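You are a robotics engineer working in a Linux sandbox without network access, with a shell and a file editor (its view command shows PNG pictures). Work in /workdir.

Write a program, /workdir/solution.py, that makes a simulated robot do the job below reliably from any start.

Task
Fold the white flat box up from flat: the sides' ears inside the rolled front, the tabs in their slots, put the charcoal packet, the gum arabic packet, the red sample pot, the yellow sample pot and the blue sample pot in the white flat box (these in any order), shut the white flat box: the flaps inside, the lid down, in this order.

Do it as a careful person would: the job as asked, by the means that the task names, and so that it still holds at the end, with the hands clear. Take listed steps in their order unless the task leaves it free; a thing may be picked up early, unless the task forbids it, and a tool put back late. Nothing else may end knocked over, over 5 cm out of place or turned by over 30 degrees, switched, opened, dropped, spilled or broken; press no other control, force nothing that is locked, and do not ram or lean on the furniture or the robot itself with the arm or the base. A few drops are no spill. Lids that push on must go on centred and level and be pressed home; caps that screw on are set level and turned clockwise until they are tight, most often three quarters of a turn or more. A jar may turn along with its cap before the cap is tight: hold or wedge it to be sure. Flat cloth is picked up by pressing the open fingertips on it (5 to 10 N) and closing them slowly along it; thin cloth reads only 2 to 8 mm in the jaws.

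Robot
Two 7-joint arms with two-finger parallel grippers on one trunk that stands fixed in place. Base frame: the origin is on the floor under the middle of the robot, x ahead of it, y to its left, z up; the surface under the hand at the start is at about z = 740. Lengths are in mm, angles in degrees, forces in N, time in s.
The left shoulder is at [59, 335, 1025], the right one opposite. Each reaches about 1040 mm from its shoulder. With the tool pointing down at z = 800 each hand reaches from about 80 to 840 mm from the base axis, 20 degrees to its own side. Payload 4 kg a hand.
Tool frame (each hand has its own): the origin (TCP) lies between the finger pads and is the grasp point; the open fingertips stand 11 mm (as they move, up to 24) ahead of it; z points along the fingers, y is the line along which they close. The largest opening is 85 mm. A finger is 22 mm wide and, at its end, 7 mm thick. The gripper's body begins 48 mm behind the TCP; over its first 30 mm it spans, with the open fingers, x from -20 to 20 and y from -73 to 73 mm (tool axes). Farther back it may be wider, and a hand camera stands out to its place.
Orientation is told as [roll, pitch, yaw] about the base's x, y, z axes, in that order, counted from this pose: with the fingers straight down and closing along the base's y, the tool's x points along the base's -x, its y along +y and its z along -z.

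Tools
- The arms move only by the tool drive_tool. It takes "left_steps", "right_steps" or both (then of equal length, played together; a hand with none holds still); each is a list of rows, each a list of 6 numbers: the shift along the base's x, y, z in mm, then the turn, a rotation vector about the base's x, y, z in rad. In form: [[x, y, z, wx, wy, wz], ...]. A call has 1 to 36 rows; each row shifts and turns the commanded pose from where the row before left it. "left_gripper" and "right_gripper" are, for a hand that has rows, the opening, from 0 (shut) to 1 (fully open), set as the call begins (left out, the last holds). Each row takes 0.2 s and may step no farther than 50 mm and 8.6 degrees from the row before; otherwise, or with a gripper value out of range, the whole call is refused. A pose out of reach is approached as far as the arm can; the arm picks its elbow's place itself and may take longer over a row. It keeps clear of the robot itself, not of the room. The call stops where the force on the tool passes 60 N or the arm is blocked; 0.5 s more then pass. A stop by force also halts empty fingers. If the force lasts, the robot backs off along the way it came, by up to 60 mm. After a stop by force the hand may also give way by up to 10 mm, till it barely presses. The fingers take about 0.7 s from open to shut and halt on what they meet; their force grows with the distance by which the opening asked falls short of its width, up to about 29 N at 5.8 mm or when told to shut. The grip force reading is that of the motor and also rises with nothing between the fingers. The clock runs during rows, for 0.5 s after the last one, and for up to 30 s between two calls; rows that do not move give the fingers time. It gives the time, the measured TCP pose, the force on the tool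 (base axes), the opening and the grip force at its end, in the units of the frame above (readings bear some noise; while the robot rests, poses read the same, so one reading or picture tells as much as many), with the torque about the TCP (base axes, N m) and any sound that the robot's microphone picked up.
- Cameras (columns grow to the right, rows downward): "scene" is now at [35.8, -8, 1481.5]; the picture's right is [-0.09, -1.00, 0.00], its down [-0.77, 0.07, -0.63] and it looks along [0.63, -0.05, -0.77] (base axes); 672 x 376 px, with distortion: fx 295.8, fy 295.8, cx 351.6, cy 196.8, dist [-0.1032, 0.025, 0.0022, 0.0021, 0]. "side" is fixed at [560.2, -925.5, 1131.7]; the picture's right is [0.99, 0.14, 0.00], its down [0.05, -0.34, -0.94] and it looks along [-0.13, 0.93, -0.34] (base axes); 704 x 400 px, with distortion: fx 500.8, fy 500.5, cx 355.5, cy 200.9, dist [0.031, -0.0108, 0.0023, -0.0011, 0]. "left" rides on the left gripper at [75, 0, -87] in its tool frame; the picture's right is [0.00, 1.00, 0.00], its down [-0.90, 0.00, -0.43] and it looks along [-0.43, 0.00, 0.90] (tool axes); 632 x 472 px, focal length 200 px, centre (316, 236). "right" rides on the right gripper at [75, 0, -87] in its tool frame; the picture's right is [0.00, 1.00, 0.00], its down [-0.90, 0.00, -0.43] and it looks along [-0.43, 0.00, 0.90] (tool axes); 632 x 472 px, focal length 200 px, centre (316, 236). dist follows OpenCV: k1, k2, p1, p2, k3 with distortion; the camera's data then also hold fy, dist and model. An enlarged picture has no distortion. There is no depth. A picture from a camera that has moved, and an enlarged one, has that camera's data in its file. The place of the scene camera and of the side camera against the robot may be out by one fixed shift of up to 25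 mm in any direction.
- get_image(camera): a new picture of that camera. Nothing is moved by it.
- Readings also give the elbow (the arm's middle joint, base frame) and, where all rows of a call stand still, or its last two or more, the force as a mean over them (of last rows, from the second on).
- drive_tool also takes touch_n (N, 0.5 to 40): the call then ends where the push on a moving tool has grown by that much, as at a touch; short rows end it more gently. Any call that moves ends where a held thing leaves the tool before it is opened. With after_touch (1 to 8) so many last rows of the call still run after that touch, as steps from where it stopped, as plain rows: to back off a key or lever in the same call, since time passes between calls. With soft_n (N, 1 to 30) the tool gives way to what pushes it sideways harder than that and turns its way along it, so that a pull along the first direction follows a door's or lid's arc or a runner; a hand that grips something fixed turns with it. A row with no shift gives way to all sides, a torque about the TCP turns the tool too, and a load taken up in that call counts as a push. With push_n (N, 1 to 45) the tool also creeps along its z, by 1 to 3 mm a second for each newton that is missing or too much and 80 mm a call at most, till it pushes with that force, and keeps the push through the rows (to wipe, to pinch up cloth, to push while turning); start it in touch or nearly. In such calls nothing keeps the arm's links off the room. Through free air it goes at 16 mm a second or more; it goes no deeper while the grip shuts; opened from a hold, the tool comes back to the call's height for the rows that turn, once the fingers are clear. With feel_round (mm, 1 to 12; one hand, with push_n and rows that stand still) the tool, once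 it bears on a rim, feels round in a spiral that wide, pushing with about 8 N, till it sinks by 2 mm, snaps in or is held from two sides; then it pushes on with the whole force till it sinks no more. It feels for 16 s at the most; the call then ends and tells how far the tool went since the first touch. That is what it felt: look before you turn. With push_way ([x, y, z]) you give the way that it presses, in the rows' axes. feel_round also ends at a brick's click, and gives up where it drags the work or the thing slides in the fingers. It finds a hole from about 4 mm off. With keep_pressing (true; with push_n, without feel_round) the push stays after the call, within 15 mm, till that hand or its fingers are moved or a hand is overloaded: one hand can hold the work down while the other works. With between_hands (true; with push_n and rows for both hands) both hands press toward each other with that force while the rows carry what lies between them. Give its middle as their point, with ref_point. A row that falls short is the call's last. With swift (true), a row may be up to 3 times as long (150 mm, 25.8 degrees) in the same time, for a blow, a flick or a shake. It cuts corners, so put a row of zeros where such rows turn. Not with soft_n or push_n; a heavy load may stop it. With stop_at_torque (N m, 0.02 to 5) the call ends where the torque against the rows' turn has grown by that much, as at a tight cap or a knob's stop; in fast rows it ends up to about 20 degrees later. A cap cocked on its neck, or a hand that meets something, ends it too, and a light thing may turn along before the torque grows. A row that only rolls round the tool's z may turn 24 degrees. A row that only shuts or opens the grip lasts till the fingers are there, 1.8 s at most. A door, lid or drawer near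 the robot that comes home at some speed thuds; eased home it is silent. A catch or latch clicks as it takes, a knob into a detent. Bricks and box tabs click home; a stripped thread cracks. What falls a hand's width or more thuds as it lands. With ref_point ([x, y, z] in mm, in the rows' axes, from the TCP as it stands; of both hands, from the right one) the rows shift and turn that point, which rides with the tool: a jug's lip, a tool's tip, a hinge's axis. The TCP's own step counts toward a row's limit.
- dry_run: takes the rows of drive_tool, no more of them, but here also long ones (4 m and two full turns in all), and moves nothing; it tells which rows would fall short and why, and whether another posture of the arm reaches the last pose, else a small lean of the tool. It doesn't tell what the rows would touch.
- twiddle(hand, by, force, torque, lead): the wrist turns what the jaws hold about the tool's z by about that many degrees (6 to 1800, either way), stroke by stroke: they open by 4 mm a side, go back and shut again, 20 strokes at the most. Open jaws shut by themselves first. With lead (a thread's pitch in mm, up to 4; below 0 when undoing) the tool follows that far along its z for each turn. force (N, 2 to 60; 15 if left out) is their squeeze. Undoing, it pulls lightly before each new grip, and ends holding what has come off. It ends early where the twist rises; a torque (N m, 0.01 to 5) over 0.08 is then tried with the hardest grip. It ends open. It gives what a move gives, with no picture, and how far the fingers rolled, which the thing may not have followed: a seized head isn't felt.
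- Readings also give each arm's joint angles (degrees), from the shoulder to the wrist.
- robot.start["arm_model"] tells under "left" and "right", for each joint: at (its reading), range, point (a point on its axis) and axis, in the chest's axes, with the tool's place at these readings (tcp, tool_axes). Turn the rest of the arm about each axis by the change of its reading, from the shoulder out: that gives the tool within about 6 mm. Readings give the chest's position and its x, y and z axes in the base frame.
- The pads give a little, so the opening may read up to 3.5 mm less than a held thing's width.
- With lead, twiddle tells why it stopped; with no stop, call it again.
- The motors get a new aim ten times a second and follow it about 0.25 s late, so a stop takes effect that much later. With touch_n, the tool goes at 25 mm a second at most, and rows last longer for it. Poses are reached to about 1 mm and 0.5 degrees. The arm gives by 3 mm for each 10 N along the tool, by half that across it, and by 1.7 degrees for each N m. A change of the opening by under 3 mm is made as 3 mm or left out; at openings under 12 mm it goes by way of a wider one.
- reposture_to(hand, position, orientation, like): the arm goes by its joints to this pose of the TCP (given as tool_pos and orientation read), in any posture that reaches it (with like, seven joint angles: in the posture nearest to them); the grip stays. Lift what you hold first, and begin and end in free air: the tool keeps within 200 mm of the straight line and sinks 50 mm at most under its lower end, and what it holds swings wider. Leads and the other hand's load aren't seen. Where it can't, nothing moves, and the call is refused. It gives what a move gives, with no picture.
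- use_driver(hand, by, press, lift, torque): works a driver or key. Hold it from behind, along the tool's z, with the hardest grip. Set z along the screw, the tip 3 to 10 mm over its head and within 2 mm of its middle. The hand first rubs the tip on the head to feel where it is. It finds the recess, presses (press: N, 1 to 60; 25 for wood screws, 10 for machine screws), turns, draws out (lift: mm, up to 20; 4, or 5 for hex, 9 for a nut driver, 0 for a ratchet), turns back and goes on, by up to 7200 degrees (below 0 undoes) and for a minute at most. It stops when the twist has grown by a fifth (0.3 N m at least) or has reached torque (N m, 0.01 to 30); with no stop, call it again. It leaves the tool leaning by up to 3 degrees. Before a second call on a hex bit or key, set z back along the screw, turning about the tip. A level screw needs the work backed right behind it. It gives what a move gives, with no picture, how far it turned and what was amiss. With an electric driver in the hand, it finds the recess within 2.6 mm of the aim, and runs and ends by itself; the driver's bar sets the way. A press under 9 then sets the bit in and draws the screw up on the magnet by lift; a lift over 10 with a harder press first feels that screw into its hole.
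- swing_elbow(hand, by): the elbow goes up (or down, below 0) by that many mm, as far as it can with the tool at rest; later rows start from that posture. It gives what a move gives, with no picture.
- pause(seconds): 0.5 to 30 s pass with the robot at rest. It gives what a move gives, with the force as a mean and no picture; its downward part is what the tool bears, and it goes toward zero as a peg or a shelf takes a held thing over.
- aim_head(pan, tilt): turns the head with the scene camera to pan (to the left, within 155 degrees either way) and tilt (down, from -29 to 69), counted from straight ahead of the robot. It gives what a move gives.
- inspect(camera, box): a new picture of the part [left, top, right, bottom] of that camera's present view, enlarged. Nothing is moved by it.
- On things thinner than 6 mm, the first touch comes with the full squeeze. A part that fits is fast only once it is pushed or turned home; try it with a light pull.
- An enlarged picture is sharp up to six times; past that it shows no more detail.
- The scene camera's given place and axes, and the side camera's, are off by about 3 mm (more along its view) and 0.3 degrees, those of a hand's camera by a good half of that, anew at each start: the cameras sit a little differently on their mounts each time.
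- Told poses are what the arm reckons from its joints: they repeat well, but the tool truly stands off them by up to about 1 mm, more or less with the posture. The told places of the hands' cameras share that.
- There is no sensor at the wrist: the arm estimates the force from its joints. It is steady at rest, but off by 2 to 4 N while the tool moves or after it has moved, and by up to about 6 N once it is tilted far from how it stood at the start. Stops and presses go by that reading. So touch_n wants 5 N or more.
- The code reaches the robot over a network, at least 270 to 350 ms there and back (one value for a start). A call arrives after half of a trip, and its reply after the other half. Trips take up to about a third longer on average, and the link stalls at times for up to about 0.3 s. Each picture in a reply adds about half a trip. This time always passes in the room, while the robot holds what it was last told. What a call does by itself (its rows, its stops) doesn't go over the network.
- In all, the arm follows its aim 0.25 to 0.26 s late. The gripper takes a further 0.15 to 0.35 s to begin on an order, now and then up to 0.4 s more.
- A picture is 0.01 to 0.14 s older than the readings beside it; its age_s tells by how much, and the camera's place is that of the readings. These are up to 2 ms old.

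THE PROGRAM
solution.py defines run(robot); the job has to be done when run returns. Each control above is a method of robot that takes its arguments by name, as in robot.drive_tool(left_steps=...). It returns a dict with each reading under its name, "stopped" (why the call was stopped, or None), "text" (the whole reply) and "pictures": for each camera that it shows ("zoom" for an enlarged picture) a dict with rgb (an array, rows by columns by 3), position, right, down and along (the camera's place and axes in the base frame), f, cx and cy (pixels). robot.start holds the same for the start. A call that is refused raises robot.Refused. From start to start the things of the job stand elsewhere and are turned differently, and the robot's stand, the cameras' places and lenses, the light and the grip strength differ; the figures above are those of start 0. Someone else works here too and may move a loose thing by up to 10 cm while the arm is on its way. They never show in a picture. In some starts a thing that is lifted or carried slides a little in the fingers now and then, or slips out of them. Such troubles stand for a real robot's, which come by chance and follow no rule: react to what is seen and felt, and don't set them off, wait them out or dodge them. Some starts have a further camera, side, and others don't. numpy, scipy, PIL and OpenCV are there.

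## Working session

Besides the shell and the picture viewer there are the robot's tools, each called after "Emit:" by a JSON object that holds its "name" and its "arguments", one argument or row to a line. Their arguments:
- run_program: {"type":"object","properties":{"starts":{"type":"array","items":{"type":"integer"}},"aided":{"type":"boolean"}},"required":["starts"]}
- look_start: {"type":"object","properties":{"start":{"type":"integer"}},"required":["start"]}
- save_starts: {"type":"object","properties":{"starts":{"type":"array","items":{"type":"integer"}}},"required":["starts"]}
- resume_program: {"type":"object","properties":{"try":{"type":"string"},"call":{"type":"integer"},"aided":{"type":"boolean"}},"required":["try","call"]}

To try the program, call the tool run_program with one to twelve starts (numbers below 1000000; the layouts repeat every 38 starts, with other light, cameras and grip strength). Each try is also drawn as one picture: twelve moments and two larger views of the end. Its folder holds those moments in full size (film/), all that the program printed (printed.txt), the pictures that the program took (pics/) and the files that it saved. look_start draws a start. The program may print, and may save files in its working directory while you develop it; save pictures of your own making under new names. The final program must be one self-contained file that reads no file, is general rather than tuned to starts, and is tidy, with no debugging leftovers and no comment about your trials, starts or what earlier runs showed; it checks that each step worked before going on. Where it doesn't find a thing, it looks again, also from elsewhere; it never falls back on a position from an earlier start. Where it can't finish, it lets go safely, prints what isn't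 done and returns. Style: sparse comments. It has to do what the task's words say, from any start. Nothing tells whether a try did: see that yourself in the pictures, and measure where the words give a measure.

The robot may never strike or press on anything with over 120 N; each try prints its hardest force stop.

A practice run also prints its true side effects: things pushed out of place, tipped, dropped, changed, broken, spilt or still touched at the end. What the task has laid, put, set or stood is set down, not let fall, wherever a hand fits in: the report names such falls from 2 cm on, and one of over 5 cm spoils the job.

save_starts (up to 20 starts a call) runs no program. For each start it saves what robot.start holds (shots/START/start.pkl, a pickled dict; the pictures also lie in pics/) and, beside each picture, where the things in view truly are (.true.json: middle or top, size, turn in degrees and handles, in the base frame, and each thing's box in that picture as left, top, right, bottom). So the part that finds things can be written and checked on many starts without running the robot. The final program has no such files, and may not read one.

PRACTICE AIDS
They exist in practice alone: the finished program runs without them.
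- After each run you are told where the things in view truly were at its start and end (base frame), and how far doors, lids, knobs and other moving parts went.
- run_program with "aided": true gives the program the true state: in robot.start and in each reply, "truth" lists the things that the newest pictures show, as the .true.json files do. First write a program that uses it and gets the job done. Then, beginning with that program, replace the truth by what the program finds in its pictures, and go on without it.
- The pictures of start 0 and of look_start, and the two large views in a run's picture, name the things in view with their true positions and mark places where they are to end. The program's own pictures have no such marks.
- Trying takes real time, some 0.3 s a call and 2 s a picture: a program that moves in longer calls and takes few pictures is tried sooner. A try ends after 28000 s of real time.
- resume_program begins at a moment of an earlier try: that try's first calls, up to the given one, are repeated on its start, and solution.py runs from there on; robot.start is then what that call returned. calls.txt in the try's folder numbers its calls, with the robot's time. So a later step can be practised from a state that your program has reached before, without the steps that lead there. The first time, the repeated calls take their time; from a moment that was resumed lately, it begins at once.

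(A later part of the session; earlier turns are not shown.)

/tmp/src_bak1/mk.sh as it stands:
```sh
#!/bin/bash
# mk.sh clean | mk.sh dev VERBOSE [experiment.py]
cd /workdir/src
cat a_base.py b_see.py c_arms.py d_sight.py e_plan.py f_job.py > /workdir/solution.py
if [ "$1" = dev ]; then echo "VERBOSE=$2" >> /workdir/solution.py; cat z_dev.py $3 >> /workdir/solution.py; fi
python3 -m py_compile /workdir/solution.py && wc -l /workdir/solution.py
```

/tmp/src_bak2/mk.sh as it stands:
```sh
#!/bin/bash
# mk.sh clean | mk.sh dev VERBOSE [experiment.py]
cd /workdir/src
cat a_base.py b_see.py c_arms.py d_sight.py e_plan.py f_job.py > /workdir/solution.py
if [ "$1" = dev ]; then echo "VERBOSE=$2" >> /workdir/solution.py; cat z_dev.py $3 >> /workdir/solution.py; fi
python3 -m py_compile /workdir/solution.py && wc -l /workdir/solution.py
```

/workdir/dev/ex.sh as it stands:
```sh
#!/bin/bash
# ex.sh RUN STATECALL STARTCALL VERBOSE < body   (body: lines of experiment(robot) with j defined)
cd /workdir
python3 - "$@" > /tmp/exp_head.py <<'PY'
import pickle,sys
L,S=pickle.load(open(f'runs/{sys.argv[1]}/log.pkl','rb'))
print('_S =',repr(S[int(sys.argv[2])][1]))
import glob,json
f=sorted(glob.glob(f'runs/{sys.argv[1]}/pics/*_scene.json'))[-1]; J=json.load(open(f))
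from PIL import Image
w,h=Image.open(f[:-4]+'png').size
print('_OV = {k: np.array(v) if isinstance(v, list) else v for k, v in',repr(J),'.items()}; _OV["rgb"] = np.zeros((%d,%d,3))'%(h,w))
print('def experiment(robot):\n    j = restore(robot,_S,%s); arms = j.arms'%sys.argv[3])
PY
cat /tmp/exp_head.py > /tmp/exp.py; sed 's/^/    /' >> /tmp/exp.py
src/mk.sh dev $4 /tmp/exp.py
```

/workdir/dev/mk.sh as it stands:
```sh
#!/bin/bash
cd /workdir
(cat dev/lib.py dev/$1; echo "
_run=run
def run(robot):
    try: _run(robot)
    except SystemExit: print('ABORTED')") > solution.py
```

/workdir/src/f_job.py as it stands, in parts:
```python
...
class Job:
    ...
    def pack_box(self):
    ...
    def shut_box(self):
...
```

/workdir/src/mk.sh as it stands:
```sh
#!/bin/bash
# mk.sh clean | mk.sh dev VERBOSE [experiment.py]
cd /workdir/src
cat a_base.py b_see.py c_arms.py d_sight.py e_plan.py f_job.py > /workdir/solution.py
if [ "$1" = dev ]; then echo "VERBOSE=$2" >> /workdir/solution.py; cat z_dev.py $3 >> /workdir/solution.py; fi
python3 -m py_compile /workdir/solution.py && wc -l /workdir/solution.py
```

```bash
cd /workdir; sed -n 331,640p src/f_job.py; cat src/z_dev.py
```

```text
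    def roll_front(self):
        """Raises the front and squeezes its inner wall down over the ears till the tabs click into their slots."""
        arms, out, length = self.arms, vec(0, 1, 0), 52.5
        again = self.box.angles.get('front', 0) >= 14
        if not self.holder:
            self.hold('right', 0, -36)

        def at(y, z, slant, width=85, finger=-1):
            return self.box.pose(0, y, z, lean(out, slant) @ rz(180), width, finger)

        def arc(angle, r, slant, width=85):
            return at(76.5 + r * cosd(angle) - sind(angle), 1.4 + r * sind(angle) - 1.4 * cosd(angle), slant, width)

        if again:
            arms.go('left', [at(170, 130, 8), at(165, 60, 20)], 85)
        else:
            arms.go('left', at(138, 75, 4, 54, 0), 54, wait=1)
            arms.go('left', at(131.5, 30, 4, 54, 0))
            arms.go('left', at(131.5, 27, 4, 0, 0), 0, wait=3)
            if arms.width('left') < 1.5:
                arms.go('left', at(138, 90, 4, 0, 0))
                return False
            arms.go('left', [at(79 + length * cosd(a) + 27 * sind(slant), length * sind(a) + 27 * cosd(slant), slant, 0, 0)
                             for a in (10, 20, 30, 42, 52, 63) for slant in [4 - 0.47 * a]], step=8)
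            arms.go('left', [arms.aim['left']] * 2 + [at(118, 68, 4, 85, 0), at(112, 58, 25, 85, 0)], 85, step=10)
        self.box = self.box.bent({'front': 30})
        arms.go('left', [at(134, 26, 44), at(122, 18, 45), arc(33, 45, 45), arc(46, 44, 45), arc(60, 43, 47),
                         arc(76, 41, 52), arc(88, 38, 52)], step=10)
        self.box = self.box.bent({'front': 50})
        for angle, r, slant, width in ((88, 38, 48, 42), (88, 38, 25, 38), (88, 34, 8, 31), (89, 28, 0, 31),
                                       (90, 16, 0, 31), (90, 4, 0, 31)):
            arms.go('left', arc(angle, r, slant, width), width, step=6, swing=4, wait=1)
        clicks = arms.clicks
        # Drawing up while squeezing takes the tabs' load off the floor as they slide to their slots.
        for z in (9, 13, 16, 17, 18, 20, 20):
            arms.go('left', at(78, z, 0, np.clip(arms.width('left') - 4, 10, 24)), 0, wait=2)
            squeezed = arms.width('left') < 11
            if squeezed:
                break
        arms.go('left', at(78, 10, 0, arms.width('left')))
        if squeezed:
            arms.grip('left', 14, wait=3)
            if arms.clicks < clicks + 2:
                self.press_roll()
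        arms.grip('left', 34, wait=3)
        arms.go('left', at(73, 110, 0, 34, 0))
        self.box = self.box.bent(LATCHED if squeezed else {'top': 55, 'inner': 45})
        if self.crease('front', 90 if squeezed else 52, 'left') > 80:
            return squeezed and (again or arms.clicks >= clicks + 2)
        self.box = self.box.bent({'top': 55, 'inner': 45})
        return False

    def press_roll(self):
        """Presses the pinched roll down beside the left hand, which then eases its grip so that the tabs can sink."""
        arms, attitude = self.arms, ry(-25) @ rx(25) @ rz(-90)
        arms.grip('left', 0, wait=3)
        self.release()
        arms.go('right', [self.box.pose(-70, y, z, attitude) for y, z in ((0, 110), (78, 85), (78, 66))])
        arms.sync('right')
        arms.go('right', loaded('right', self.box.pose(-70, 78, 61, attitude), 36), step=5)
        arms.go('right', arms.aim['right'], wait=4, push_n=42, push_way=[0, 0, -1], keep_pressing=True)
        for width in (13, 0):
            arms.grip('left', width, wait=4)
        arms.sync('right')
        arms.go('right', [self.box.pose(-70, 75, 95, attitude), self.box.pose(-60, -40, 130, HOLDING['right'])])
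        arms.sync('right')

    def fold_box(self):
        arms = self.arms
        arms.repose('right', self.box.pose(0, -110, 130, HOLDING['right']))
        self.insist('raise the near side', self.raise_side, 'near')
        self.insist('shift the box', self.make_room, 'front')
        self.insist('raise the far side', self.raise_side, 'far')
        for side in ('far', 'near'):
            self.insist(f'turn the {side} front ear in', self.tuck_front_ear, side)
        self.insist('bend the top of the front', self.crease_top)
        self.insist('roll the front and click its tabs home', self.roll_front)
        self.release()
        self.insist('shift the box', self.make_room, 'back ears')
        arms.repose('right', self.box.pose(40, -200, 130, rz(90)))
        for side in ('far', 'near'):
            self.insist(f'turn the {side} back ear in', self.tuck_back_ear, side)
        self.unpinch()

    # Packing

    def in_box(self, name):
        return (np.abs(self.box.local(self.goods[name].origin)[:2]) < (89, 76)).all()

    def grasp(self, name):
        """Across a packet or round a pot, where the fingers have most room; leaning if it is far out."""
        good, thing = GOODS[name], self.goods[name]
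        length, width, _ = good.size
        outward = (thing.origin - SHOULDER[good.hand]) * (1, 1, 0)
        distance = np.linalg.norm(outward)
        slant = np.degrees(np.arcsin(np.clip((distance - 685) / WRIST, 0, 0.45)))
        bearing = 180 + np.degrees(np.arctan2(outward[1], outward[0]))
        obstacles = [(Frame(*self.box.point(*xy)[:2], self.box.place[2]), size) for xy, size in WALLS]
        # The thick part of a finger passes over what is low.
        obstacles += [(other, np.array(GOODS[key].size[:2]) - 18 * (GOODS[key].size[2] < good.pinch + 5))
                      for key, other in self.goods.items() if key != name]
        room = Room(self.sight.table, obstacles)

        def gap(yaw, along):
            pads = [(along + x, y * width / 2) for x in (-11, 0, 11) for y in (-1, 1)]
            return min(room.clearance(room.carried(vec(*thing.place[:2], yaw)[None], pads)).min(), 27)

        if length == width:
            choices = [(bearing + by, 0, abs(by) * (0.02 + 0.05 * slant)) for by in range(-85, 86, 5)]
        else:
            choices = [((thing.place[2] - 70) % 180 + 70, along, 0.2 * abs(along))
                       for along in np.linspace(-1, 1, 9) * (length / 2 - 14)]
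        yaw, along, _ = max(choices, key=lambda choice: gap(*choice[:2]) - choice[2])
        return Grasp(Frame(*thing.place[:2], yaw), along, lean(-outward @ rz(yaw) / distance, slant),
                     width + np.clip(2 * gap(yaw, along) - 32, 7, 22))

    @staticmethod
    def over(name, grasp, z):
        return grasp.thing.pose(grasp.along, 0, z, grasp.tilt, GOODS[name].size[1])

    def sight_good(self, name, grasp):
        """Finds a thing anew with the hand's camera right above it; gives how far it is from where it was thought."""
        good, before = GOODS[name], self.goods[name]
        self.arms.go(good.hand, self.over(name, grasp._replace(along=75), 100), grasp.opening, step=45, wait=1)
        found = self.sight.view(good.hand).label(good, before.origin, 80, CARD)
        if not found:
            return np.inf
        self.goods[name] = found
        return np.linalg.norm(found.origin - before.origin)

    def footing(self, name):
        """The height of a thing's foot, from the parallax just before the grasp; None if it is no longer there."""
        good, thing = GOODS[name], self.goods[name]
        view = self.sight.view(good.hand)
        found = view.label(good, thing.origin, 70, CARD)
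        if not found:
            return CARD if self.in_box(name) else None
        slope = (found.origin - view.eye)[:2] / (TABLE + CARD + good.size[2] - view.eye[2])
        misses = {foot: np.linalg.norm((found.origin - thing.origin)[:2] + slope * (foot - CARD))
                  for foot in (np.arange(CARD, 26, 4) if self.in_box(name) else (0.0, BOARD))}
        foot = min(misses, key=misses.get)
        turned = abs(sind(found.place[2] - thing.place[2])) * (good.size[0] - good.size[1])
        return foot if misses[foot] + turned < 6 else None

    def pick(self, name):
        """Grips a thing; gives the grasp and the fingertips' height over its foot, or None if it was not got."""
        arms, good = self.arms, GOODS[name]
        hand, (_, width, height) = good.hand, good.size
        for _ in range(5):
            shift = self.sight_good(name, self.grasp(name))
            if shift == np.inf:
                self.find_goods([name])
            if shift > 20:
                continue
            grasp = self.grasp(name)
            arms.go(hand, [self.over(name, grasp, z) for z in (85, 62)], grasp.opening, wait=1)
            foot = self.footing(name)
            if foot is not None:
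                break
            arms.go(hand, self.over(name, grasp, 100))
        else:
            raise Failed(f'the {name} is not seen from close by')
        arms.sync(hand)
        # Close to a wall, the finger has to wedge its way in.
        arms.go(hand, self.over(name, grasp, foot + good.pinch), step=5, touch_n=8 if grasp.opening > width + 8 else 16)
        pinch = grasp.thing.tip(arms.measured(hand), width)[2] - foot
        if pinch < height - 6:
            arms.grip(hand, 0, wait=3)
            if abs(arms.width(hand) - width) < 3.5:
                self.carrier = hand
                return grasp, pinch
            arms.grip(hand, grasp.opening)
        arms.go(hand, self.over(name, grasp, 100))
        return None

    def pack(self, name):
        arms, good = self.arms, GOODS[name]
        hand, width, (x, y, yaw) = good.hand, good.size[1], good.slot
        self.look()
        picked = self.pick(name)
        if not picked:
            return False
        grasp, pinch = picked
        yaw += self.box.place[2]
        slot = Grasp(Frame(*self.box.point(x, y)[:2], yaw + 180 * (yaw < 70)), grasp.along,
                     ry(-np.degrees(np.arcsin(grasp.tilt[2, 0]))), width + 5)
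        lifted, above = (self.over(name, where, CARRY + pinch) for where in (grasp, slot))
        try:
            arms.go(hand, lifted, step=25, carrying=True)
            arms.go(hand, above, step=45, wait=1, carrying=True)
            arms.sync(hand)
            arms.go(hand, self.over(name, slot, 2 + pinch), step=5, wait=1, touch_n=8, carrying=True)
            if slot.thing.tip(arms.measured(hand), width)[2] > 17 + pinch:
                arms.go(hand, [above, lifted], carrying=True)
                raise Blocked('it does not go down into its place')
        except Slipped:
            self.carrier = None
            raise
        self.carrier = None
        arms.grip(hand, slot.opening)
        arms.go(hand, self.over(name, slot, 100), step=20)
        self.goods[name] = slot.thing
        return self.sight_good(name, slot) < 6

    def pack_box(self):
        arms = self.arms
        self.insist('shift the box', self.make_room, 'packing')
        arms.repose('left', self.box.pose(0, 280, 150, rz(180)))
        arms.repose('right', self.box.pose(0, -150, 150, rz(90)))
        for hand, y in (('right', -280), ('left', 180)):
            for name, good in GOODS.items():
                if good.hand == hand:
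                    self.insist(f'put the {name} in the box', self.pack, name)
            arms.repose(hand, self.box.pose(20, y, 150, rz(180)))
        self.goods.clear()

    # Shutting

    def bend_lid_part(self, name, to, least):
        """Folds a wing or the flap of the lid up; one that is pressed flat stays upright."""
        out = PANELS[name][2]
        along, length, yaw = (25, 42.4, 180) if name == 'flap' else (-222, 43.5, 90)
        press = 16 if to > 120 else 0
        self.arms.go('left', self.box.pose(0, -60, 120, HOLDING['left']), 0, step=45)
        self.arms.repose('right', self.box.pose(100 * out[0], -250 + 70 * out[1], 120, rz(yaw)))
        self.hold('left', 0, -175, (5 * out[0], 5 * out[1]))
        self.fold('right', name, along, length, yaw, to, 32, press)
        self.release()
        return self.crease(name, 92 if press else 50, 'right') > least

    def lift_lid(self):
        """Raises the lid's end by its flap, so that a finger can get under it."""
        arms = self.arms

        def by_flap(back, lid, slant):
            y, z = on_lid(back, lid, 143.1) + 17 * vec(sind(slant), cosd(slant))
            return self.box.pose(20, y, z, rx(-slant) @ rz(180))

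        arms.go('right', [self.box.pose(20, -270, z, rz(180), 40) for z in (80, 20)], 40)
        arms.go('right', by_flap(0, 0, 0), 0, wait=2)
        arms.go('right', [by_flap(8, 4, 5), by_flap(20, 8, 12), by_flap(34, 11, 22), by_flap(47, 13, 32)], step=14)
        place, axes = arms.aim['right']
        arms.go('right', [(place, axes)] * 3 + [(place - axes[:, 2] * 30 + UP * 10, axes)], 85)
        self.box = self.box.bent({'flap': 77})

    def shut_lid(self):
        """The left hand pins the front and funnels the flap in; the right one swings the lid and tucks the near wing."""
        arms, funnel = self.arms, rx(-15) @ rz(270)
        self.look()
        box = self.box
        arms.go('left', [box.pose(0, 75, z, funnel) for z in (80, 58)], 0)
        arms.go('left', loaded('left', box.pose(0, 75, 54.6, funnel), 26), step=5, wait=1)
        self.lift_lid()

        def push(back, lid, slant, along=120):
            y, z = on_lid(back, lid, along, -1.4 - 11 * abs(cosd(back + lid + slant - 90)))
            return box.pose(0, y, z, rx(slant) @ rz(-90))

        def span(lid, tilt, x, along=105):
            attitude = rx(40) @ ry(-tilt) @ rz(-90)
            y, z = on_lid(90, lid, along, -1.4 - 11 * abs(cosd(lid + 40)))
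            return box.pose(x, y, z, attitude, 85, outer_finger(attitude, vec(1, 0, 0)))

        under = rx(50) @ rz(-90)
        arms.go('right', [box.pose(0, -330, 200, rx(20) @ rz(-130)), box.pose(0, -300, 50, under)], 0)
        arms.go('right', [box.pose(0, -290, 15, under), box.pose(0, -255, 15, under), push(25, 0, 50, 130),
                          push(42, 3, 50, 130), push(60, 6, 45, 125), push(78, 12, 40), push(88, 22, 40, 110),
                          push(90, 33, 40, 105)], step=16)
        arms.go('right', [span(33, 0, 0), span(33, 0, -10), span(33, 0, -48), span(33, 19, -48)], 85, step=10)
        arms.go('right', span(33, 19, 1), step=6)
        arms.go('right', [span(44, 19, 1), span(56, 19, 1)], step=5)
        arms.go('right', [span(56, 19, -15), span(56, -8, -15), span(56, -8, 42), span(56, 0, 42)], step=10)
        arms.go('right', [span(lid, 0, 42, 95) for lid in (66, 74, 80)], step=6)
        arms.go('left', [box.pose(0, 80, 75, funnel), box.pose(0, 220, 130, funnel)])
        arms.go('right', [span(lid, 0, 42, 95) for lid in (88, 96)], step=5, wait=1)
        arms.go('right', arms.raised('right', 100), step=15)
        arms.go('right', box.pose(0, -220, 200, rx(20) @ rz(-90)))
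        self.box = self.box.bent({'back': 90, 'flap': 91, 'near wing': 89, 'far wing': 90})
        return self.crease('lid', 90, 'right') > 84

    def shut_box(self):
        for name, to, least in (('far wing', 132, 82), ('near wing', 98, 36), ('flap', 132, 78)):
            self.insist('shift the box', self.make_room, name)
            self.insist(f"fold the lid's {name} up", self.bend_lid_part, name, to, least)
        self.insist('shift the box', self.make_room, 'shutting')
        self.arms.repose('left', self.box.pose(20, 180, 150, rz(270)))
        self.arms.repose('right', self.box.pose(20, -280, 150, rz(180)))
        if not self.shut_lid():
            raise Failed('the lid does not stay down')


def run(robot):
    job = Job(robot)
    stages = [('find the things', job.survey), ('fold the box', job.fold_box),
              ('pack the box', job.pack_box), ('shut the box', job.shut_box)]
    for k, (_, stage) in enumerate(stages):
        try:
            stage()
        except Failed as trouble:
            print(f'Stopped: {trouble}. Not done:', ', '.join(name for name, _ in stages[k:]))
            try:
                job.let_go()
            except Failed as further:
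                print(f'The hands could not be cleared: {further}')
            return
    print('The box is folded, packed and shut.')


# ---------------- development wrapper ----------------
import pickle as _pk, time as _time, traceback as _tb
import builtins as _bi
_OUT = open('dev.txt', 'w')
def print(*a, **k):
    _bi.print(*a, file=_OUT); _OUT.flush()
    l = ' '.join(map(str, a))
    if VERBOSE > 1 or not l.startswith((' ', '[')) or any(w in l for w in ('FAILED', 'stop ', 'MOVED', 'SLID')): _bi.print(l)
_T = {}; _FRESH = set(); _N = [0]; _LOG = []
_NAMES = {'front': 'front wall', 'top': 'wall top', 'inner': 'inner wall', 'back': 'back wall', 'lid': 'lid', 'flap': 'lid flap'}
for _a, _b in (('near', 'right'), ('far', 'left')):
    _NAMES.update({_a + ' side': _b + ' side', _a + ' wing': _b + ' lid wing', _a + ' front ear': _b + ' front ear', _a + ' back ear': _b + ' back ear'})
def _short(k): return k if ' ' not in k else k[0].upper() + ''.join(w[0] for w in k.split()[1:])
def _f(v, n=0): return '(' + ' '.join('%.*f' % (n, x) for x in v) + ')'
_JOB = [None]; _init = Job.__init__
def _init2(self, robot): _init(self, robot); _JOB[0] = self
Job.__init__ = _init2
_call = Arms.call
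def _call2(self, control, **a):
    r = _call(self, control, **a); _N[0] += 1
    for t in r.get('truth') or []:
        k = t['name'].replace('white flat box ', '')
        if k == 'sample pot': continue
        _T[k] = t; _FRESH.add(k)
    j = _JOB[0]
    if j and j.carrier and r.get('truth'):
        h = j.carrier; P, A = self.measured(h)
        c = [t for t in r['truth'] if t['name'] in ('sample pot', 'charcoal packet', 'gum arabic packet')]
        if c:
            t = min(c, key=lambda t: np.linalg.norm(P - t['centre'])); rel = (t['centre'] - P) @ A
            print('     held', _N[0], t['name'], _f(rel, 1), t.get('yaw'), 'w%.1f' % self.width(h))
    if r.get('truth'): _T['pots'] = [t for t in r['truth'] if t['name'] == 'sample pot']
    for l in r.get('text', '').split('\n'):
        if any(k in l for k in ('reach', 'short', 'heard', 'clear')): print('   !', _N[0], l[:150])
    if r.get('stopped') and 'left the tool' not in r['stopped']: print('   touch' if 'as was asked' in r['stopped'] else '   stop', _N[0], r['stopped'][:110])
    if VERBOSE and control == 'drive_tool':
        print('     #%d' % _N[0], *['%s e%s F%s w%.1f' % (h[0], _f(self.measured(h)[0] - self.aim[h][0]), _f(self.force(h)), self.width(h)) for h in HANDS if h + '_steps' in a],
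              ' '.join('%s=%.0f' % (_short(k), _T[v]['now']) for k, v in _NAMES.items() if v in [t['name'].replace('white flat box ', '') for t in r.get('truth') or []] and abs(_T[v]['now']) > .9))
    return r
Arms.call = _call2
def _truth():
    if 'white flat box' not in _T: return None
    b = _T['white flat box']
    return Box(*b['centre'][:2], b['yaw'] % 360 - 180, {k: _T[v]['now'] for k, v in _NAMES.items() if v in _T and abs(_T[v]['now']) > .9})
_vo = Sight.views_of
def _vo2(self, box, hands):
    vs = _vo(self, box, hands); t = _truth()
    _LOG.append(dict(n=_N[0], place=box.place, angles=dict(box.angles), truth=t and (t.place, t.angles), table=self.table,
                     views=[(v.camera, {k: x for k, x in v.picture.items() if k != 'rgb'}, v.balls, v.error) for v in vs]))
    return vs
Sight.views_of = _vo2
_loc = Sight.locate
def _loc2(self, views, box):
    t0 = _time.process_time(); b, s = _loc(self, views, box); t = _truth()
    e = b.place - t.place if t else np.zeros(3)
    if np.abs(b.place - box.place).max() > 15: print('   MOVED', _N[0], _f(b.place - box.place), 'err', _f(e, 1), 'share %.2f' % s)
    if VERBOSE or s < .6 or np.abs(e).max() > 2.5: print('   look', _N[0], _f(b.place, 1), 'err', _f(e, 1), 'share %.2f' % s, '%.1fs' % (_time.process_time() - t0))
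    return b, s
Sight.locate = _loc2
_cr = Job.crease
def _cr2(self, name, *a, **k):
    r = _cr(self, name, *a, **k); t = _truth()
    print('   %s %.0f' % (name, r), '(true %.0f)' % t.angles.get(name, 0) if t else '')
    return r
Job.crease = _cr2
_pry = Job.pry
def _pry2(self, *a):
    n = _N[0]; r = _pry(self, *a); print('   pry off %.1f tries %d' % (r, (_N[0] - n) // 5)); return r
Job.pry = _pry2
_sg = Job.sight_good
def _sg2(self, name, *a):
    r = _sg(self, name, *a); p = self.goods[name].place
    ts = [_T[name]] if name in _T else _T.get('pots', [])
    t = min(ts, key=lambda t: np.linalg.norm(p[:2] - t['centre'][:2])) if ts else None
    print('   sight', _N[0], name, 'shift %.1f' % r, _f(p, 1), t and 'err ' + _f(p[:2] - t['centre'][:2], 1) + ' yaw %s foot %s' % (t['yaw'], t['foot_top_z'][0] - 740))
    return r
_ft = Job.footing
def _ft2(self, name):
    r = _ft(self, name); print('   footing', r, 'MOVED' if r is None else ''); return r
Job.footing = _ft2
Job.sight_good = _sg2
def _state(j): return dict(place=j.box.place.tolist(), angles={k: float(v) for k, v in j.box.angles.items()}, errors={k: v.tolist() for k, v in j.sight.errors.items()}, table=[float(x) for x in j.sight.table],
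                           boards=[(f.place.tolist(), s) for f, s in j.boards], goods={k: f.place.tolist() for k, f in j.goods.items()}, holder=j.holder)
_STATES = {}
def _mark(j, what):
    t = _truth(); A = j.arms.now
    _STATES[_N[0]] = (what, _state(j))
    print('[%d t%.0f] %s' % (_N[0], A['clock'], what), _f(j.box.place), (' '.join('%s=%.0f' % (_short(k), v) for k, v in t.angles.items()) if t and VERBOSE else ''),
          *(['j7', _f([A[h + '_joint angles'][6] for h in HANDS]), 'elb', _f(A['left_elbow']), _f(A['right_elbow'])] if VERBOSE else []))
_ins = Job.insist
_SKIP = [0]
def _ins2(self, what, attempt, *a):
    if what != 'shift the box' or VERBOSE: _mark(self, what)
    def logged(*a):
        r = attempt(*a)
        if not r: print('   FAILED ATTEMPT', _N[0], what)
        return r
    return _ins(self, what, logged, *a)
Job.insist = _ins2
_sb = Job.shut_lid
def _sb2(self): _mark(self, 'shut'); return _sb(self)
Job.shut_lid = _sb2
def restore(robot, s, n):
    j = Job(robot); _N[0] = n
    j.box = Box(*s['place'], s['angles']); j.sight.errors = {k: np.array(v) for k, v in s['errors'].items()}; j.sight.table = s['table']
    j.boards = [(Frame(*p), z) for p, z in s['boards']]; j.goods = {k: Frame(*p) for k, p in s['goods'].items()}; j.holder = s['holder']
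    j.sight.overview = View('scene', _OV, None, j.sight.errors['scene'])
    return j
_run = run
def run(robot):
    try:
        (experiment if 'experiment' in globals() else _run)(robot)
    except Exception:
        print(_tb.format_exc()[-1500:])
    _pk.dump((_LOG, _STATES), open('log.pkl', 'wb'))
```

```bash
cd /workdir; grep -n '^\[' runs/059_start45/dev.txt; dev/ex.sh 059_start45 154 154 1 <<'EOF'
j.pack_box(); j.shut_box()
EOF
```

```text
3:[19 t42] raise the near side (600 23 6)  j7 (-25 72) elb (311 320 1362) (393 -435 1260)
22:[37 t78] shift the box (603 24 4) Ns=82 Nfe=-35 Nbe=-35 j7 (-144 71) elb (326 229 1335) (436 -401 1199)
33:[47 t94] raise the far side (556 46 -0) Ns=82 Nfe=-34 Nbe=-35 j7 (-138 81) elb (309 259 1356) (371 -493 1256)
52:[65 t128] turn the far front ear in (555 48 1) Ns=82 Nfe=-34 Nbe=-35 Fs=82 Ffe=-34 Fbe=-34 j7 (-120 62) elb (405 230 1244) (424 -378 1231)
60:[72 t140] turn the near front ear in (555 49 2) Ns=82 Nfe=-34 Nbe=-35 Fs=82 Ffe=85 Fbe=-34 j7 (-117 62) elb (380 280 1294) (424 -378 1231)
68:[79 t152] bend the top of the front (555 49 2) Ns=83 Nfe=85 Nbe=-35 Fs=82 Ffe=85 Fbe=-34 j7 (-128 62) elb (292 288 1373) (424 -378 1231)
100:[109 t210] roll the front and click its tabs home (553 47 2) front=1 top=61 inner=2 Ns=83 Nfe=83 Nbe=-35 Fs=82 Ffe=85 Fbe=-34 j7 (-28 63) elb (333 415 1333) (426 -368 1230)
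124:[131 t254] shift the box (553 48 2) front=90 top=80 inner=99 Ns=89 Nfe=90 Nbe=-35 Fs=89 Ffe=90 Fbe=-34 j7 (-42 65) elb (342 298 1336) (368 -421 1297)
125:[132 t265] turn the far back ear in (553 48 2) front=90 top=80 inner=99 Ns=89 Nfe=90 Nbe=-35 Fs=89 Ffe=90 Fbe=-34 j7 (-42 -124) elb (342 299 1336) (368 -331 1311)
138:[144 t284] turn the near back ear in (552 46 2) front=90 top=81 inner=99 Ns=89 Nfe=90 Nbe=-35 Fs=89 Ffe=90 Fbe=89 j7 (-44 -129) elb (374 283 1301) (410 -253 1246)
149:[154 t304] shift the box (552 46 3) front=90 top=81 inner=98 Ns=89 Nfe=90 Nbe=89 Fs=89 Ffe=90 Fbe=89 j7 (-42 -144) elb (346 296 1332) (338 -275 1336)
150:[154 t304] fold the lid's far wing up (552 46 3) front=90 top=81 inner=98 Ns=89 Nfe=90 Nbe=89 Fs=89 Ffe=90 Fbe=89 j7 (-42 -144) elb (346 296 1332) (338 -275 1336)
171:[174 t338] shift the box (554 47 2) front=90 top=81 inner=98 Ns=89 Nfe=90 Nbe=89 Fs=89 Fw=92 Ffe=90 Fbe=89 j7 (-34 -116) elb (382 317 1296) (404 -320 1267)
172:[174 t338] fold the lid's near wing up (554 47 2) front=90 top=81 inner=98 Ns=89 Nfe=90 Nbe=89 Fs=89 Fw=92 Ffe=90 Fbe=89 j7 (-34 -116) elb (382 317 1296) (404 -320 1267)
194:[194 t372] shift the box (548 49 2) front=90 top=81 inner=98 Ns=89 Nw=52 Nfe=90 Nbe=89 Fs=89 Fw=92 Ffe=90 Fbe=89 j7 (-34 -122) elb (376 316 1303) (275 -289 1384)
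195:[194 t372] fold the lid's flap up (548 49 2) front=90 top=81 inner=98 Ns=89 Nw=52 Nfe=90 Nbe=89 Fs=89 Fw=92 Ffe=90 Fbe=89 j7 (-34 -122) elb (376 316 1303) (275 -289 1384)
216:[214 t410] shift the box (549 49 2) front=90 top=81 inner=98 flap=90 Ns=89 Nw=52 Nfe=90 Nbe=89 Fs=89 Fw=92 Ffe=90 Fbe=88 j7 (-32 -29) elb (378 312 1300) (366 -385 1308)
218:[221 t419] put the gum arabic packet in the box (549 49 2) front=90 top=81 inner=98 flap=90 Ns=89 Nw=52 Nfe=90 Nbe=89 Fs=89 Fw=92 Ffe=90 Fbe=88 j7 (-21 -29) elb (269 368 1388) (366 -385 1309)
1483 /workdir/solution.py
```

Emit:
{"name": "resume_program", "arguments": {
  "try": "runs/059_start45",
  "call": 154,
  "aided": true
}}

```text
start 45: the program ran to its end; ended at 666 s after 194 calls; force stops 0; side effects: none; picture: runs/060_start45/film.png
truly, at the start (base frame, mm): white flat box middle [601.0, 23.0, 741.0], turned -174.0 degrees; charcoal packet middle [726.0, -381.0, 757.0], turned -69.0 degrees; white flat box inside top [601.0, 21.0, 743.0], turned -174.0 degrees; gum arabic packet middle [628.0, -419.0, 758.0], turned -69.0 degrees; sample pot middle [725.0, 392.0, 763.0], turned -84.0 degrees; sample pot middle [646.0, 383.0, 763.0], turned -84.0 degrees; sample pot middle [566.0, 374.0, 763.0], turned -84.0 degrees; white flat box right lid wing middle [517.0, -189.0, 741.0], turned to 0.0 degrees (shut 90.0, open 0.0); white flat box right back ear middle [497.0, -90.0, 741.0], turned to 0.0 degrees (shut 90.0, open 0.0); white flat box lid middle [620.0, -175.0, 741.0], turned to 0.0 degrees (shut 90.0, open 0.0); white flat box lid flap middle [629.0, -267.0, 741.0], turned to 0.0 degrees (shut 90.0, open 0.0); white flat box back wall middle [611.0, -79.0, 741.0],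 turned to -0.0 degrees (shut 90.0, open 0.0); white flat box right side middle [487.0, 12.0, 741.0], turned to 0.0 degrees (shut 90.0, open 0.0); white flat box inner wall middle [585.0, 182.0, 741.0], turned to -0.0 degrees (shut 90.0, open 0.0); white flat box left lid wing middle [724.0, -168.0, 741.0], turned to 0.0 degrees (shut 90.0, open 0.0); white flat box right front ear middle [477.0, 114.0, 741.0], turned to -0.0 degrees (shut 90.0, open 0.0)
truly, at the end (base frame, mm): white flat box middle [551.0, 47.0, 741.0], turned -178.0 degrees; charcoal packet middle [523.0, 72.0, 752.0], turned 2.0 degrees; white flat box inside top [551.0, 46.0, 743.0], turned -178.0 degrees; gum arabic packet middle [596.0, 17.0, 753.0], turned -88.0 degrees; sample pot middle [546.0, 22.0, 758.0], turned -86.0 degrees; sample pot middle [604.0, 72.0, 758.0], turned 29.0 degrees; sample pot middle [497.0, 19.0, 758.0], turned -86.0 degrees; white flat box wall top middle [548.0, 121.0, 793.0], turned to 81.6 degrees (shut 90.0, open 0.0); white flat box front wall middle [548.0, 124.0, 767.0], turned to 89.5 degrees (shut 90.0, open 0.0); white flat box inner wall middle [548.0, 117.0, 768.0], turned to 97.5 degrees (shut 90.0, open 0.0); white flat box lid flap middle [549.0, 112.0, 765.0], turned to 91.6 degrees (shut 90.0, open 0.0); white flat box right front ear middle [488.0, 118.0, 767.0], turned to 89.6 degrees (shut 90.0, open 0.0); white flat box left front ear middle [608.0, 123.0, 767.0], turned to 89.6 degrees (shut 90.0, open 0.0); jar board middle [646.0, 383.0, 744.0], turned -84.0 degrees; white flat box back wall middle [554.0, -29.0, 767.0], turned to 90.5 degrees (shut 90.0, open 0.0); white flat box lid middle [551.0, 43.0, 789.0], turned to 92.2 degrees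 (shut 90.0, open 0.0)
truly, parts that move: white flat box right lid wing turns from 90 (shut) to 0 (open) degrees: 0 at the start, 0 to 100.7 on the way, 87.9 at the end; white flat box right back ear turns from 90 (shut) to 0 (open) degrees: 0 at the start, -71.2 to 159.8 on the way, 88.7 at the end; white flat box lid turns from 90 (shut) to 0 (open) degrees: 0 at the start, -0.6 to 92.2 on the way, 92.2 at the end; white flat box lid flap turns from 90 (shut) to 0 (open) degrees: 0 at the start, 0 to 172 on the way, 91.6 at the end; white flat box back wall turns from 90 (shut) to 0 (open) degrees: -0 at the start, -0.5 to 90.5 on the way, 90.5 at the end; white flat box right side turns from 90 (shut) to 0 (open) degrees: 0 at the start, 0 to 159.4 on the way, 89.5 at the end; white flat box inner wall turns from 90 (shut) to 0 (open) degrees: -0 at the start, -1.2 to 109 on the way, 97.5 at the end; white flat box left lid wing turns from 90 (shut) to 0 (open) degrees: 0 at the start, 0 to 172 on the way, 91.4 at the end
put the gum arabic packet in the box: it slipped out of the fingers
put the yellow sample pot in the box: it slipped out of the fingers
```

```bash
cd /workdir; grep -v '^     #' runs/060_start45/dev.txt | cut -c1-190 | head -120
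```

```text
[154 t304] shift the box (552 46 3)  j7 (-42 -144) elb (346 296 1332) (338 -275 1336)
[156 t308] put the gum arabic packet in the box (552 46 3) top=81 inner=98 Ns=89 Nfe=90 Nbe=89 Fbe=89 j7 (-20 -130) elb (279 417 1374) (347 -310 1332)
   look 157 (552.0 46.6 2.5) err (-1.0 0.6 -0.5) share 0.82 0.1s
   sight 159 gum arabic packet shift 1.9 (627.0 -420.4 110.7) err (-1.0 -1.4) yaw -69.0 foot 8.0
   footing 8.0 
     held 164 gum arabic packet (-1.3 0.2 20.0) -69.0 w40.0
     held 165 gum arabic packet (60.8 4.7 86.9) -69.0 w0.0
put the gum arabic packet in the box: it slipped out of the fingers
   look 170 (551.9 46.7 2.5) err (-1.1 0.7 -0.5) share 0.76 0.1s
   sight 172 gum arabic packet shift inf (627.0 -420.4 110.7) err (30.0 -353.4) yaw -69.0 foot 3.0
   sight 175 gum arabic packet shift 5.3 (596.6 -66.9 110.9) err (-0.4 0.1) yaw -69.0 foot 3.0
   footing 0.0 
     held 180 gum arabic packet (-3.8 0.1 16.9) -69.0 w40.0
     held 181 gum arabic packet (-4.0 -0.3 17.5) -87.0 w40.0
     held 182 gum arabic packet (-3.8 -0.3 16.8) -88.0 w40.0
   sight 186 gum arabic packet shift 0.8 (598.1 16.5 92.3) err (0.1 0.5) yaw -88.0 foot 3.0
[186 t357] put the charcoal packet in the box (552 47 3) front=90 top=81 inner=98 Ns=89 Nfe=90 Nbe=89 Fs=89 Ffe=90 Fbe=89 j7 (-20 -135) elb (274 416 1377) (389 -143 1209)
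   look 187 (552.8 46.9 2.5) err (-1.2 0.9 -0.5) share 0.76 0.1s
   sight 189 charcoal packet shift inf (725.7 -380.8 111.3) err (-0.3 0.2) yaw -69.0 foot 8.0
   sight 192 charcoal packet shift inf (725.5 -380.6 111.4) err (-0.5 0.4) yaw -69.0 foot 8.0
   sight 195 charcoal packet shift 2.7 (725.3 -383.4 112.7) err (-0.7 -2.4) yaw -69.0 foot 8.0
   footing 8.0 
     held 200 charcoal packet (-1.6 0.5 19.8) -67.0 w33.3
     held 201 charcoal packet (-0.9 0.3 19.4) 2.0 w33.3
     held 202 charcoal packet (-1.3 0.4 24.0) 3.0 w33.3
   touch 202 stopped in row 15 (right hand): the force on the tool changed by as much as was asked; the commanded pose now 
   sight 206 charcoal packet shift 1.2 (525.5 71.9 2.6) err (0.5 0.9) yaw 3.0 foot 3.0
[207 t394] put the blue sample pot in the box (553 47 2) front=90 top=81 inner=98 Ns=89 Nfe=90 Nbe=89 Fs=89 Ffe=90 Fbe=89 j7 (-20 -30) elb (274 416 1377) (341 -397 1331)
   look 208 (552.9 46.8 2.5) err (-1.1 0.8 -0.5) share 0.78 0.1s
   sight 210 blue sample pot shift 1.6 (565.7 373.2 135.0) err (-0.3 -0.8) yaw -84.0 foot 8.0
   footing 8.0 
     held 215 sample pot (0.5 0.5 23.4) -83.0 w40.8
     held 216 sample pot (0.3 0.3 23.5) -85.0 w40.8
     held 217 sample pot (0.3 0.8 22.8) -86.0 w40.8
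   sight 221 blue sample pot shift 1.2 (499.4 16.7 90.0) err (0.4 -0.3) yaw -86.0 foot 3.0
[221 t416] put the red sample pot in the box (553 47 3) front=90 top=81 inner=98 Ns=89 Nfe=90 Nbe=89 Fs=89 Ffe=90 Fbe=89 j7 (-62 -30) elb (299 235 1358) (340 -397 1331)
   look 222 (553.2 46.9 2.5) err (-0.8 0.9 -0.5) share 0.74 0.1s
   sight 224 red sample pot shift 1.5 (724.8 391.0 135.0) err (-0.2 -1.0) yaw -84.0 foot 8.0
   footing 8.0 
     held 229 sample pot (0.4 0.1 23.5) -84.0 w40.8
     held 230 sample pot (-0.6 0.3 23.5) -86.0 w40.8
     held 231 sample pot (-0.4 -0.1 23.5) -86.0 w40.8
   sight 235 red sample pot shift 0.2 (548.1 20.2 116.6) err (0.1 -0.8) yaw -86.0 foot 3.0
[235 t442] put the yellow sample pot in the box (553 47 2) front=90 top=81 inner=98 Ns=89 Nfe=90 Nbe=89 Fs=89 Ffe=90 Fbe=89 j7 (-56 -30) elb (320 235 1341) (340 -397 1331)
   look 236 (553.1 46.8 2.5) err (-0.9 0.8 -0.5) share 0.80 0.1s
   sight 238 yellow sample pot shift 1.5 (645.4 382.2 45.0) err (-0.6 -0.8) yaw -84.0 foot 8.0
   footing 8.0 
     held 243 sample pot (0.1 0.3 27.4) -84.0 w40.8
     held 244 gum arabic packet (-11.3 58.6 98.9) -88.0 w9.9
put the yellow sample pot in the box: it slipped out of the fingers
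   look 249 (552.9 46.8 2.5) err (-1.1 0.8 -0.5) share 0.81 0.1s
   sight 251 yellow sample pot shift inf (645.4 382.2 45.0) err (30.4 233.2) yaw -62.0 foot 0.0
   sight 254 yellow sample pot shift 7.4 (614.7 148.3 90.0) err (-0.3 -0.7) yaw -62.0 foot 0.0
   footing 0.0 
     held 259 sample pot (-0.4 0.2 27.8) -62.0 w40.8
     held 260 sample pot (-1.0 0.5 27.7) 29.0 w40.8
     held 261 sample pot (-0.2 0.4 28.6) 29.0 w40.8
   sight 265 yellow sample pot shift 2.5 (606.2 71.2 45.0) err (0.2 -0.8) yaw 29.0 foot 3.0
[266 t495] shift the box (553 47 3) front=90 top=81 inner=98 Ns=89 Nfe=90 Nbe=89 Fs=89 Ffe=90 Fbe=89 j7 (-36 -30) elb (328 395 1343) (337 -396 1335)
[266 t495] fold the lid's far wing up (553 47 3) front=90 top=81 inner=98 Ns=89 Nfe=90 Nbe=89 Fs=89 Ffe=90 Fbe=89 j7 (-36 -30) elb (328 395 1343) (337 -396 1335)
   look 270 (553.0 46.8 2.5) err (-1.0 0.8 -0.5) share 0.68 0.1s
   look 275 (552.9 46.9 2.5) err (-1.1 0.9 -0.5) share 0.69 0.1s
   pry off -2.3 tries 1
   look 286 (554.9 46.2 2.2) err (0.9 0.2 0.2) share 0.78 0.1s
   far wing 92 (true 92)
[286 t532] shift the box (555 46 2) front=90 top=81 inner=98 Ns=89 Nfe=90 Nbe=89 Fs=89 Fw=92 Ffe=90 Fbe=89 j7 (-44 -116) elb (398 340 1276) (406 -319 1265)
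[286 t532] fold the lid's near wing up (555 46 2) front=90 top=81 inner=98 Ns=89 Nfe=90 Nbe=89 Fs=89 Fw=92 Ffe=90 Fbe=89 j7 (-44 -116) elb (398 340 1276) (406 -319 1265)
   look 290 (553.5 46.9 2.4) err (-0.5 0.9 0.4) share 0.67 0.1s
   look 295 (553.4 47.0 2.4) err (-0.6 1.0 0.4) share 0.62 0.1s
   pry off -3.2 tries 1
   look 306 (549.0 47.9 2.2) err (-1.0 -0.1 0.2) share 0.70 0.1s
   look 306 (549.1 47.9 2.2) err (-0.9 -0.1 0.2) share 0.71 0.1s
   near wing 50 (true 51)
[306 t567] shift the box (549 48 2) front=90 top=81 inner=98 Ns=89 Nw=51 Nfe=90 Nbe=89 Fs=89 Fw=92 Ffe=90 Fbe=89 j7 (-43 -121) elb (392 337 1283) (275 -289 1384)
[306 t567] fold the lid's flap up (549 48 2) front=90 top=81 inner=98 Ns=89 Nw=51 Nfe=90 Nbe=89 Fs=89 Fw=92 Ffe=90 Fbe=89 j7 (-43 -121) elb (392 337 1283) (275 -289 1384)
   look 310 (549.6 48.4 2.0) err (-0.4 0.4 0.0) share 0.70 0.1s
   look 315 (549.8 48.3 2.0) err (-1.2 0.3 -0.0) share 0.64 0.1s
   pry off -0.9 tries 1
   look 326 (550.3 47.6 2.1) err (-0.7 0.6 0.1) share 0.79 0.1s
   flap 92 (true 92)
[326 t605] shift the box (550 48 2) front=90 top=81 inner=98 flap=92 Ns=89 Nw=51 Nfe=90 Nbe=89 Fs=89 Fw=92 Ffe=90 Fbe=88 j7 (-42 -28) elb (391 332 1284) (366 -385 1309)
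[328 t614] shut (550 48 2) front=90 top=81 inner=98 flap=92 Ns=89 Nw=51 Nfe=90 Nbe=89 Fs=89 Fw=92 Ffe=90 Fbe=88 j7 (-123 -31) elb (322 383 1350) (337 -396 1334)
   look 329 (549.9 48.4 1.9) err (-1.1 1.4 -0.1) share 0.81 0.1s
   look 348 (551.1 47.1 2.1) err (0.1 0.1 0.1) share 0.67 0.1s
   lid 92 (true 92)
```

View /workdir/runs/060_start45/film.png

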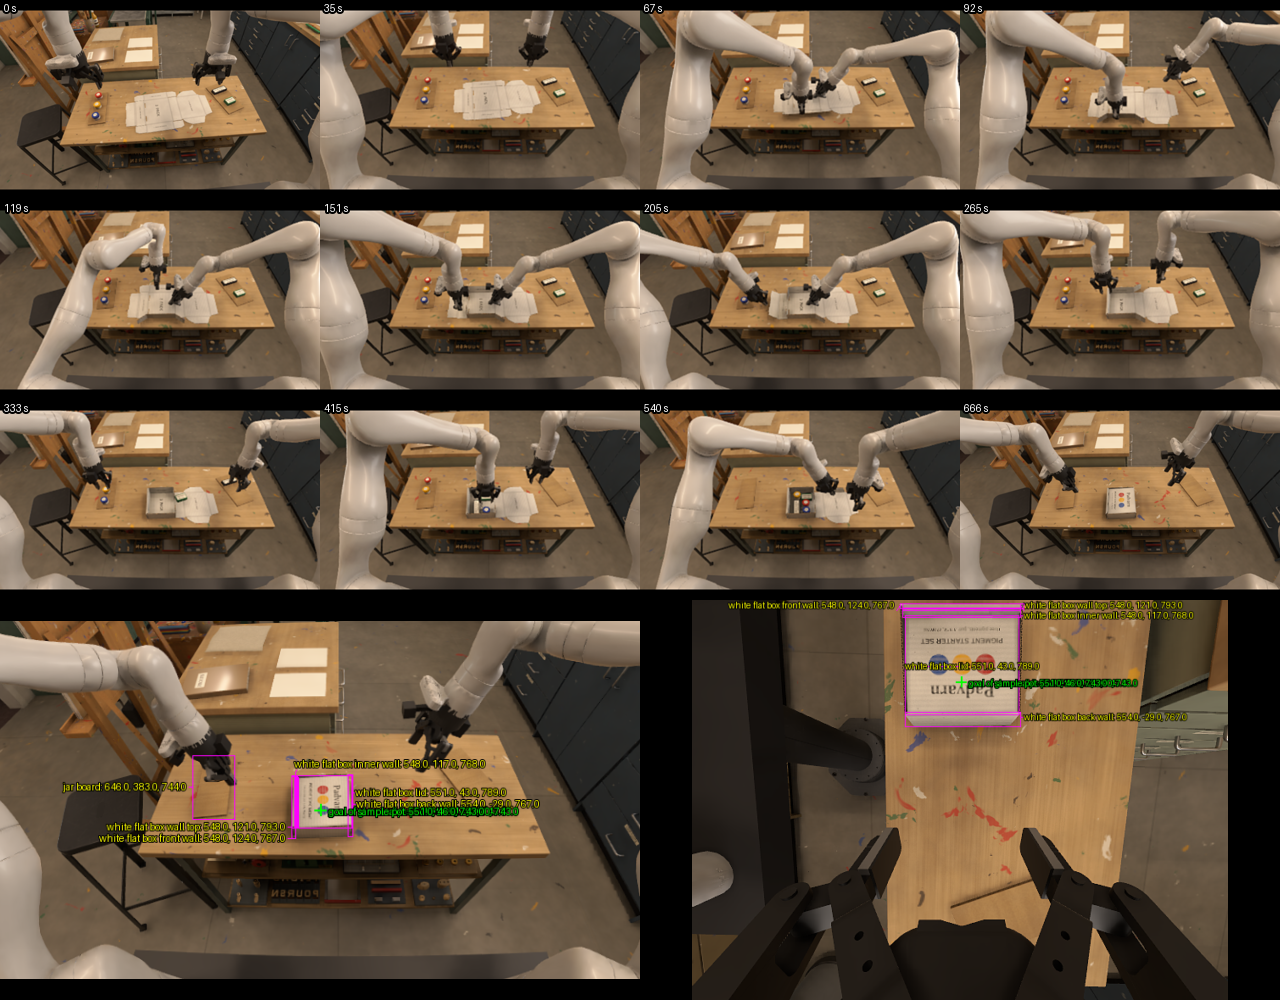

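```bash
cd /workdir; ls runs/060_start45/pics | head -40; cat dev/pl.py
```

```text
190_zoom.json
190_zoom.png
192_right.json
192_right.png
194_right.json
194_right.png
204_zoom.json
204_zoom.png
206_right.json
206_right.png
207_zoom.json
207_zoom.png
210_right.json
210_right.png
212_right.json
212_right.png
222_right.json
222_right.png
223_zoom.json
223_zoom.png
225_right.json
225_right.png
226_zoom.json
226_zoom.png
228_right.json
228_right.png
229_zoom.json
229_zoom.png
231_right.json
231_right.png
233_right.json
233_right.png
243_right.json
243_right.png
246_zoom.json
246_zoom.png
248_left.json
248_left.png
250_left.json
250_left.png
import json, sys, numpy as np
from PIL import Image
sys.path.insert(0,'/workdir')
src=''.join(open('/workdir/src/%s.py'%n).read() for n in ('a_base','b_see','c_arms','d_sight','e_plan','f_job'))
exec(src)
def load(path):
    j=json.load(open(path+'.json')); p={k:(np.array(v) if isinstance(v,list) else v) for k,v in j.items()}
    p['rgb']=np.array(Image.open(path+'.png').convert('RGB'))
    return View('x',p,np.array([[0,0,-1e4,1.]]),np.zeros(6))
```

```bash
cd /workdir; python3 - <<'EOF'
from PIL import Image
ims=[Image.open(f'runs/060_start45/pics/{n}_right.png') for n in (225,228,231,233)]
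W,H=ims[0].size
o=Image.new('RGB',(2*W,2*H))
for k,i in enumerate(ims): o.paste(i,((k%2)*W,(k//2)*H))
o.save('t.png')
EOF
```

```text
(no output)
```

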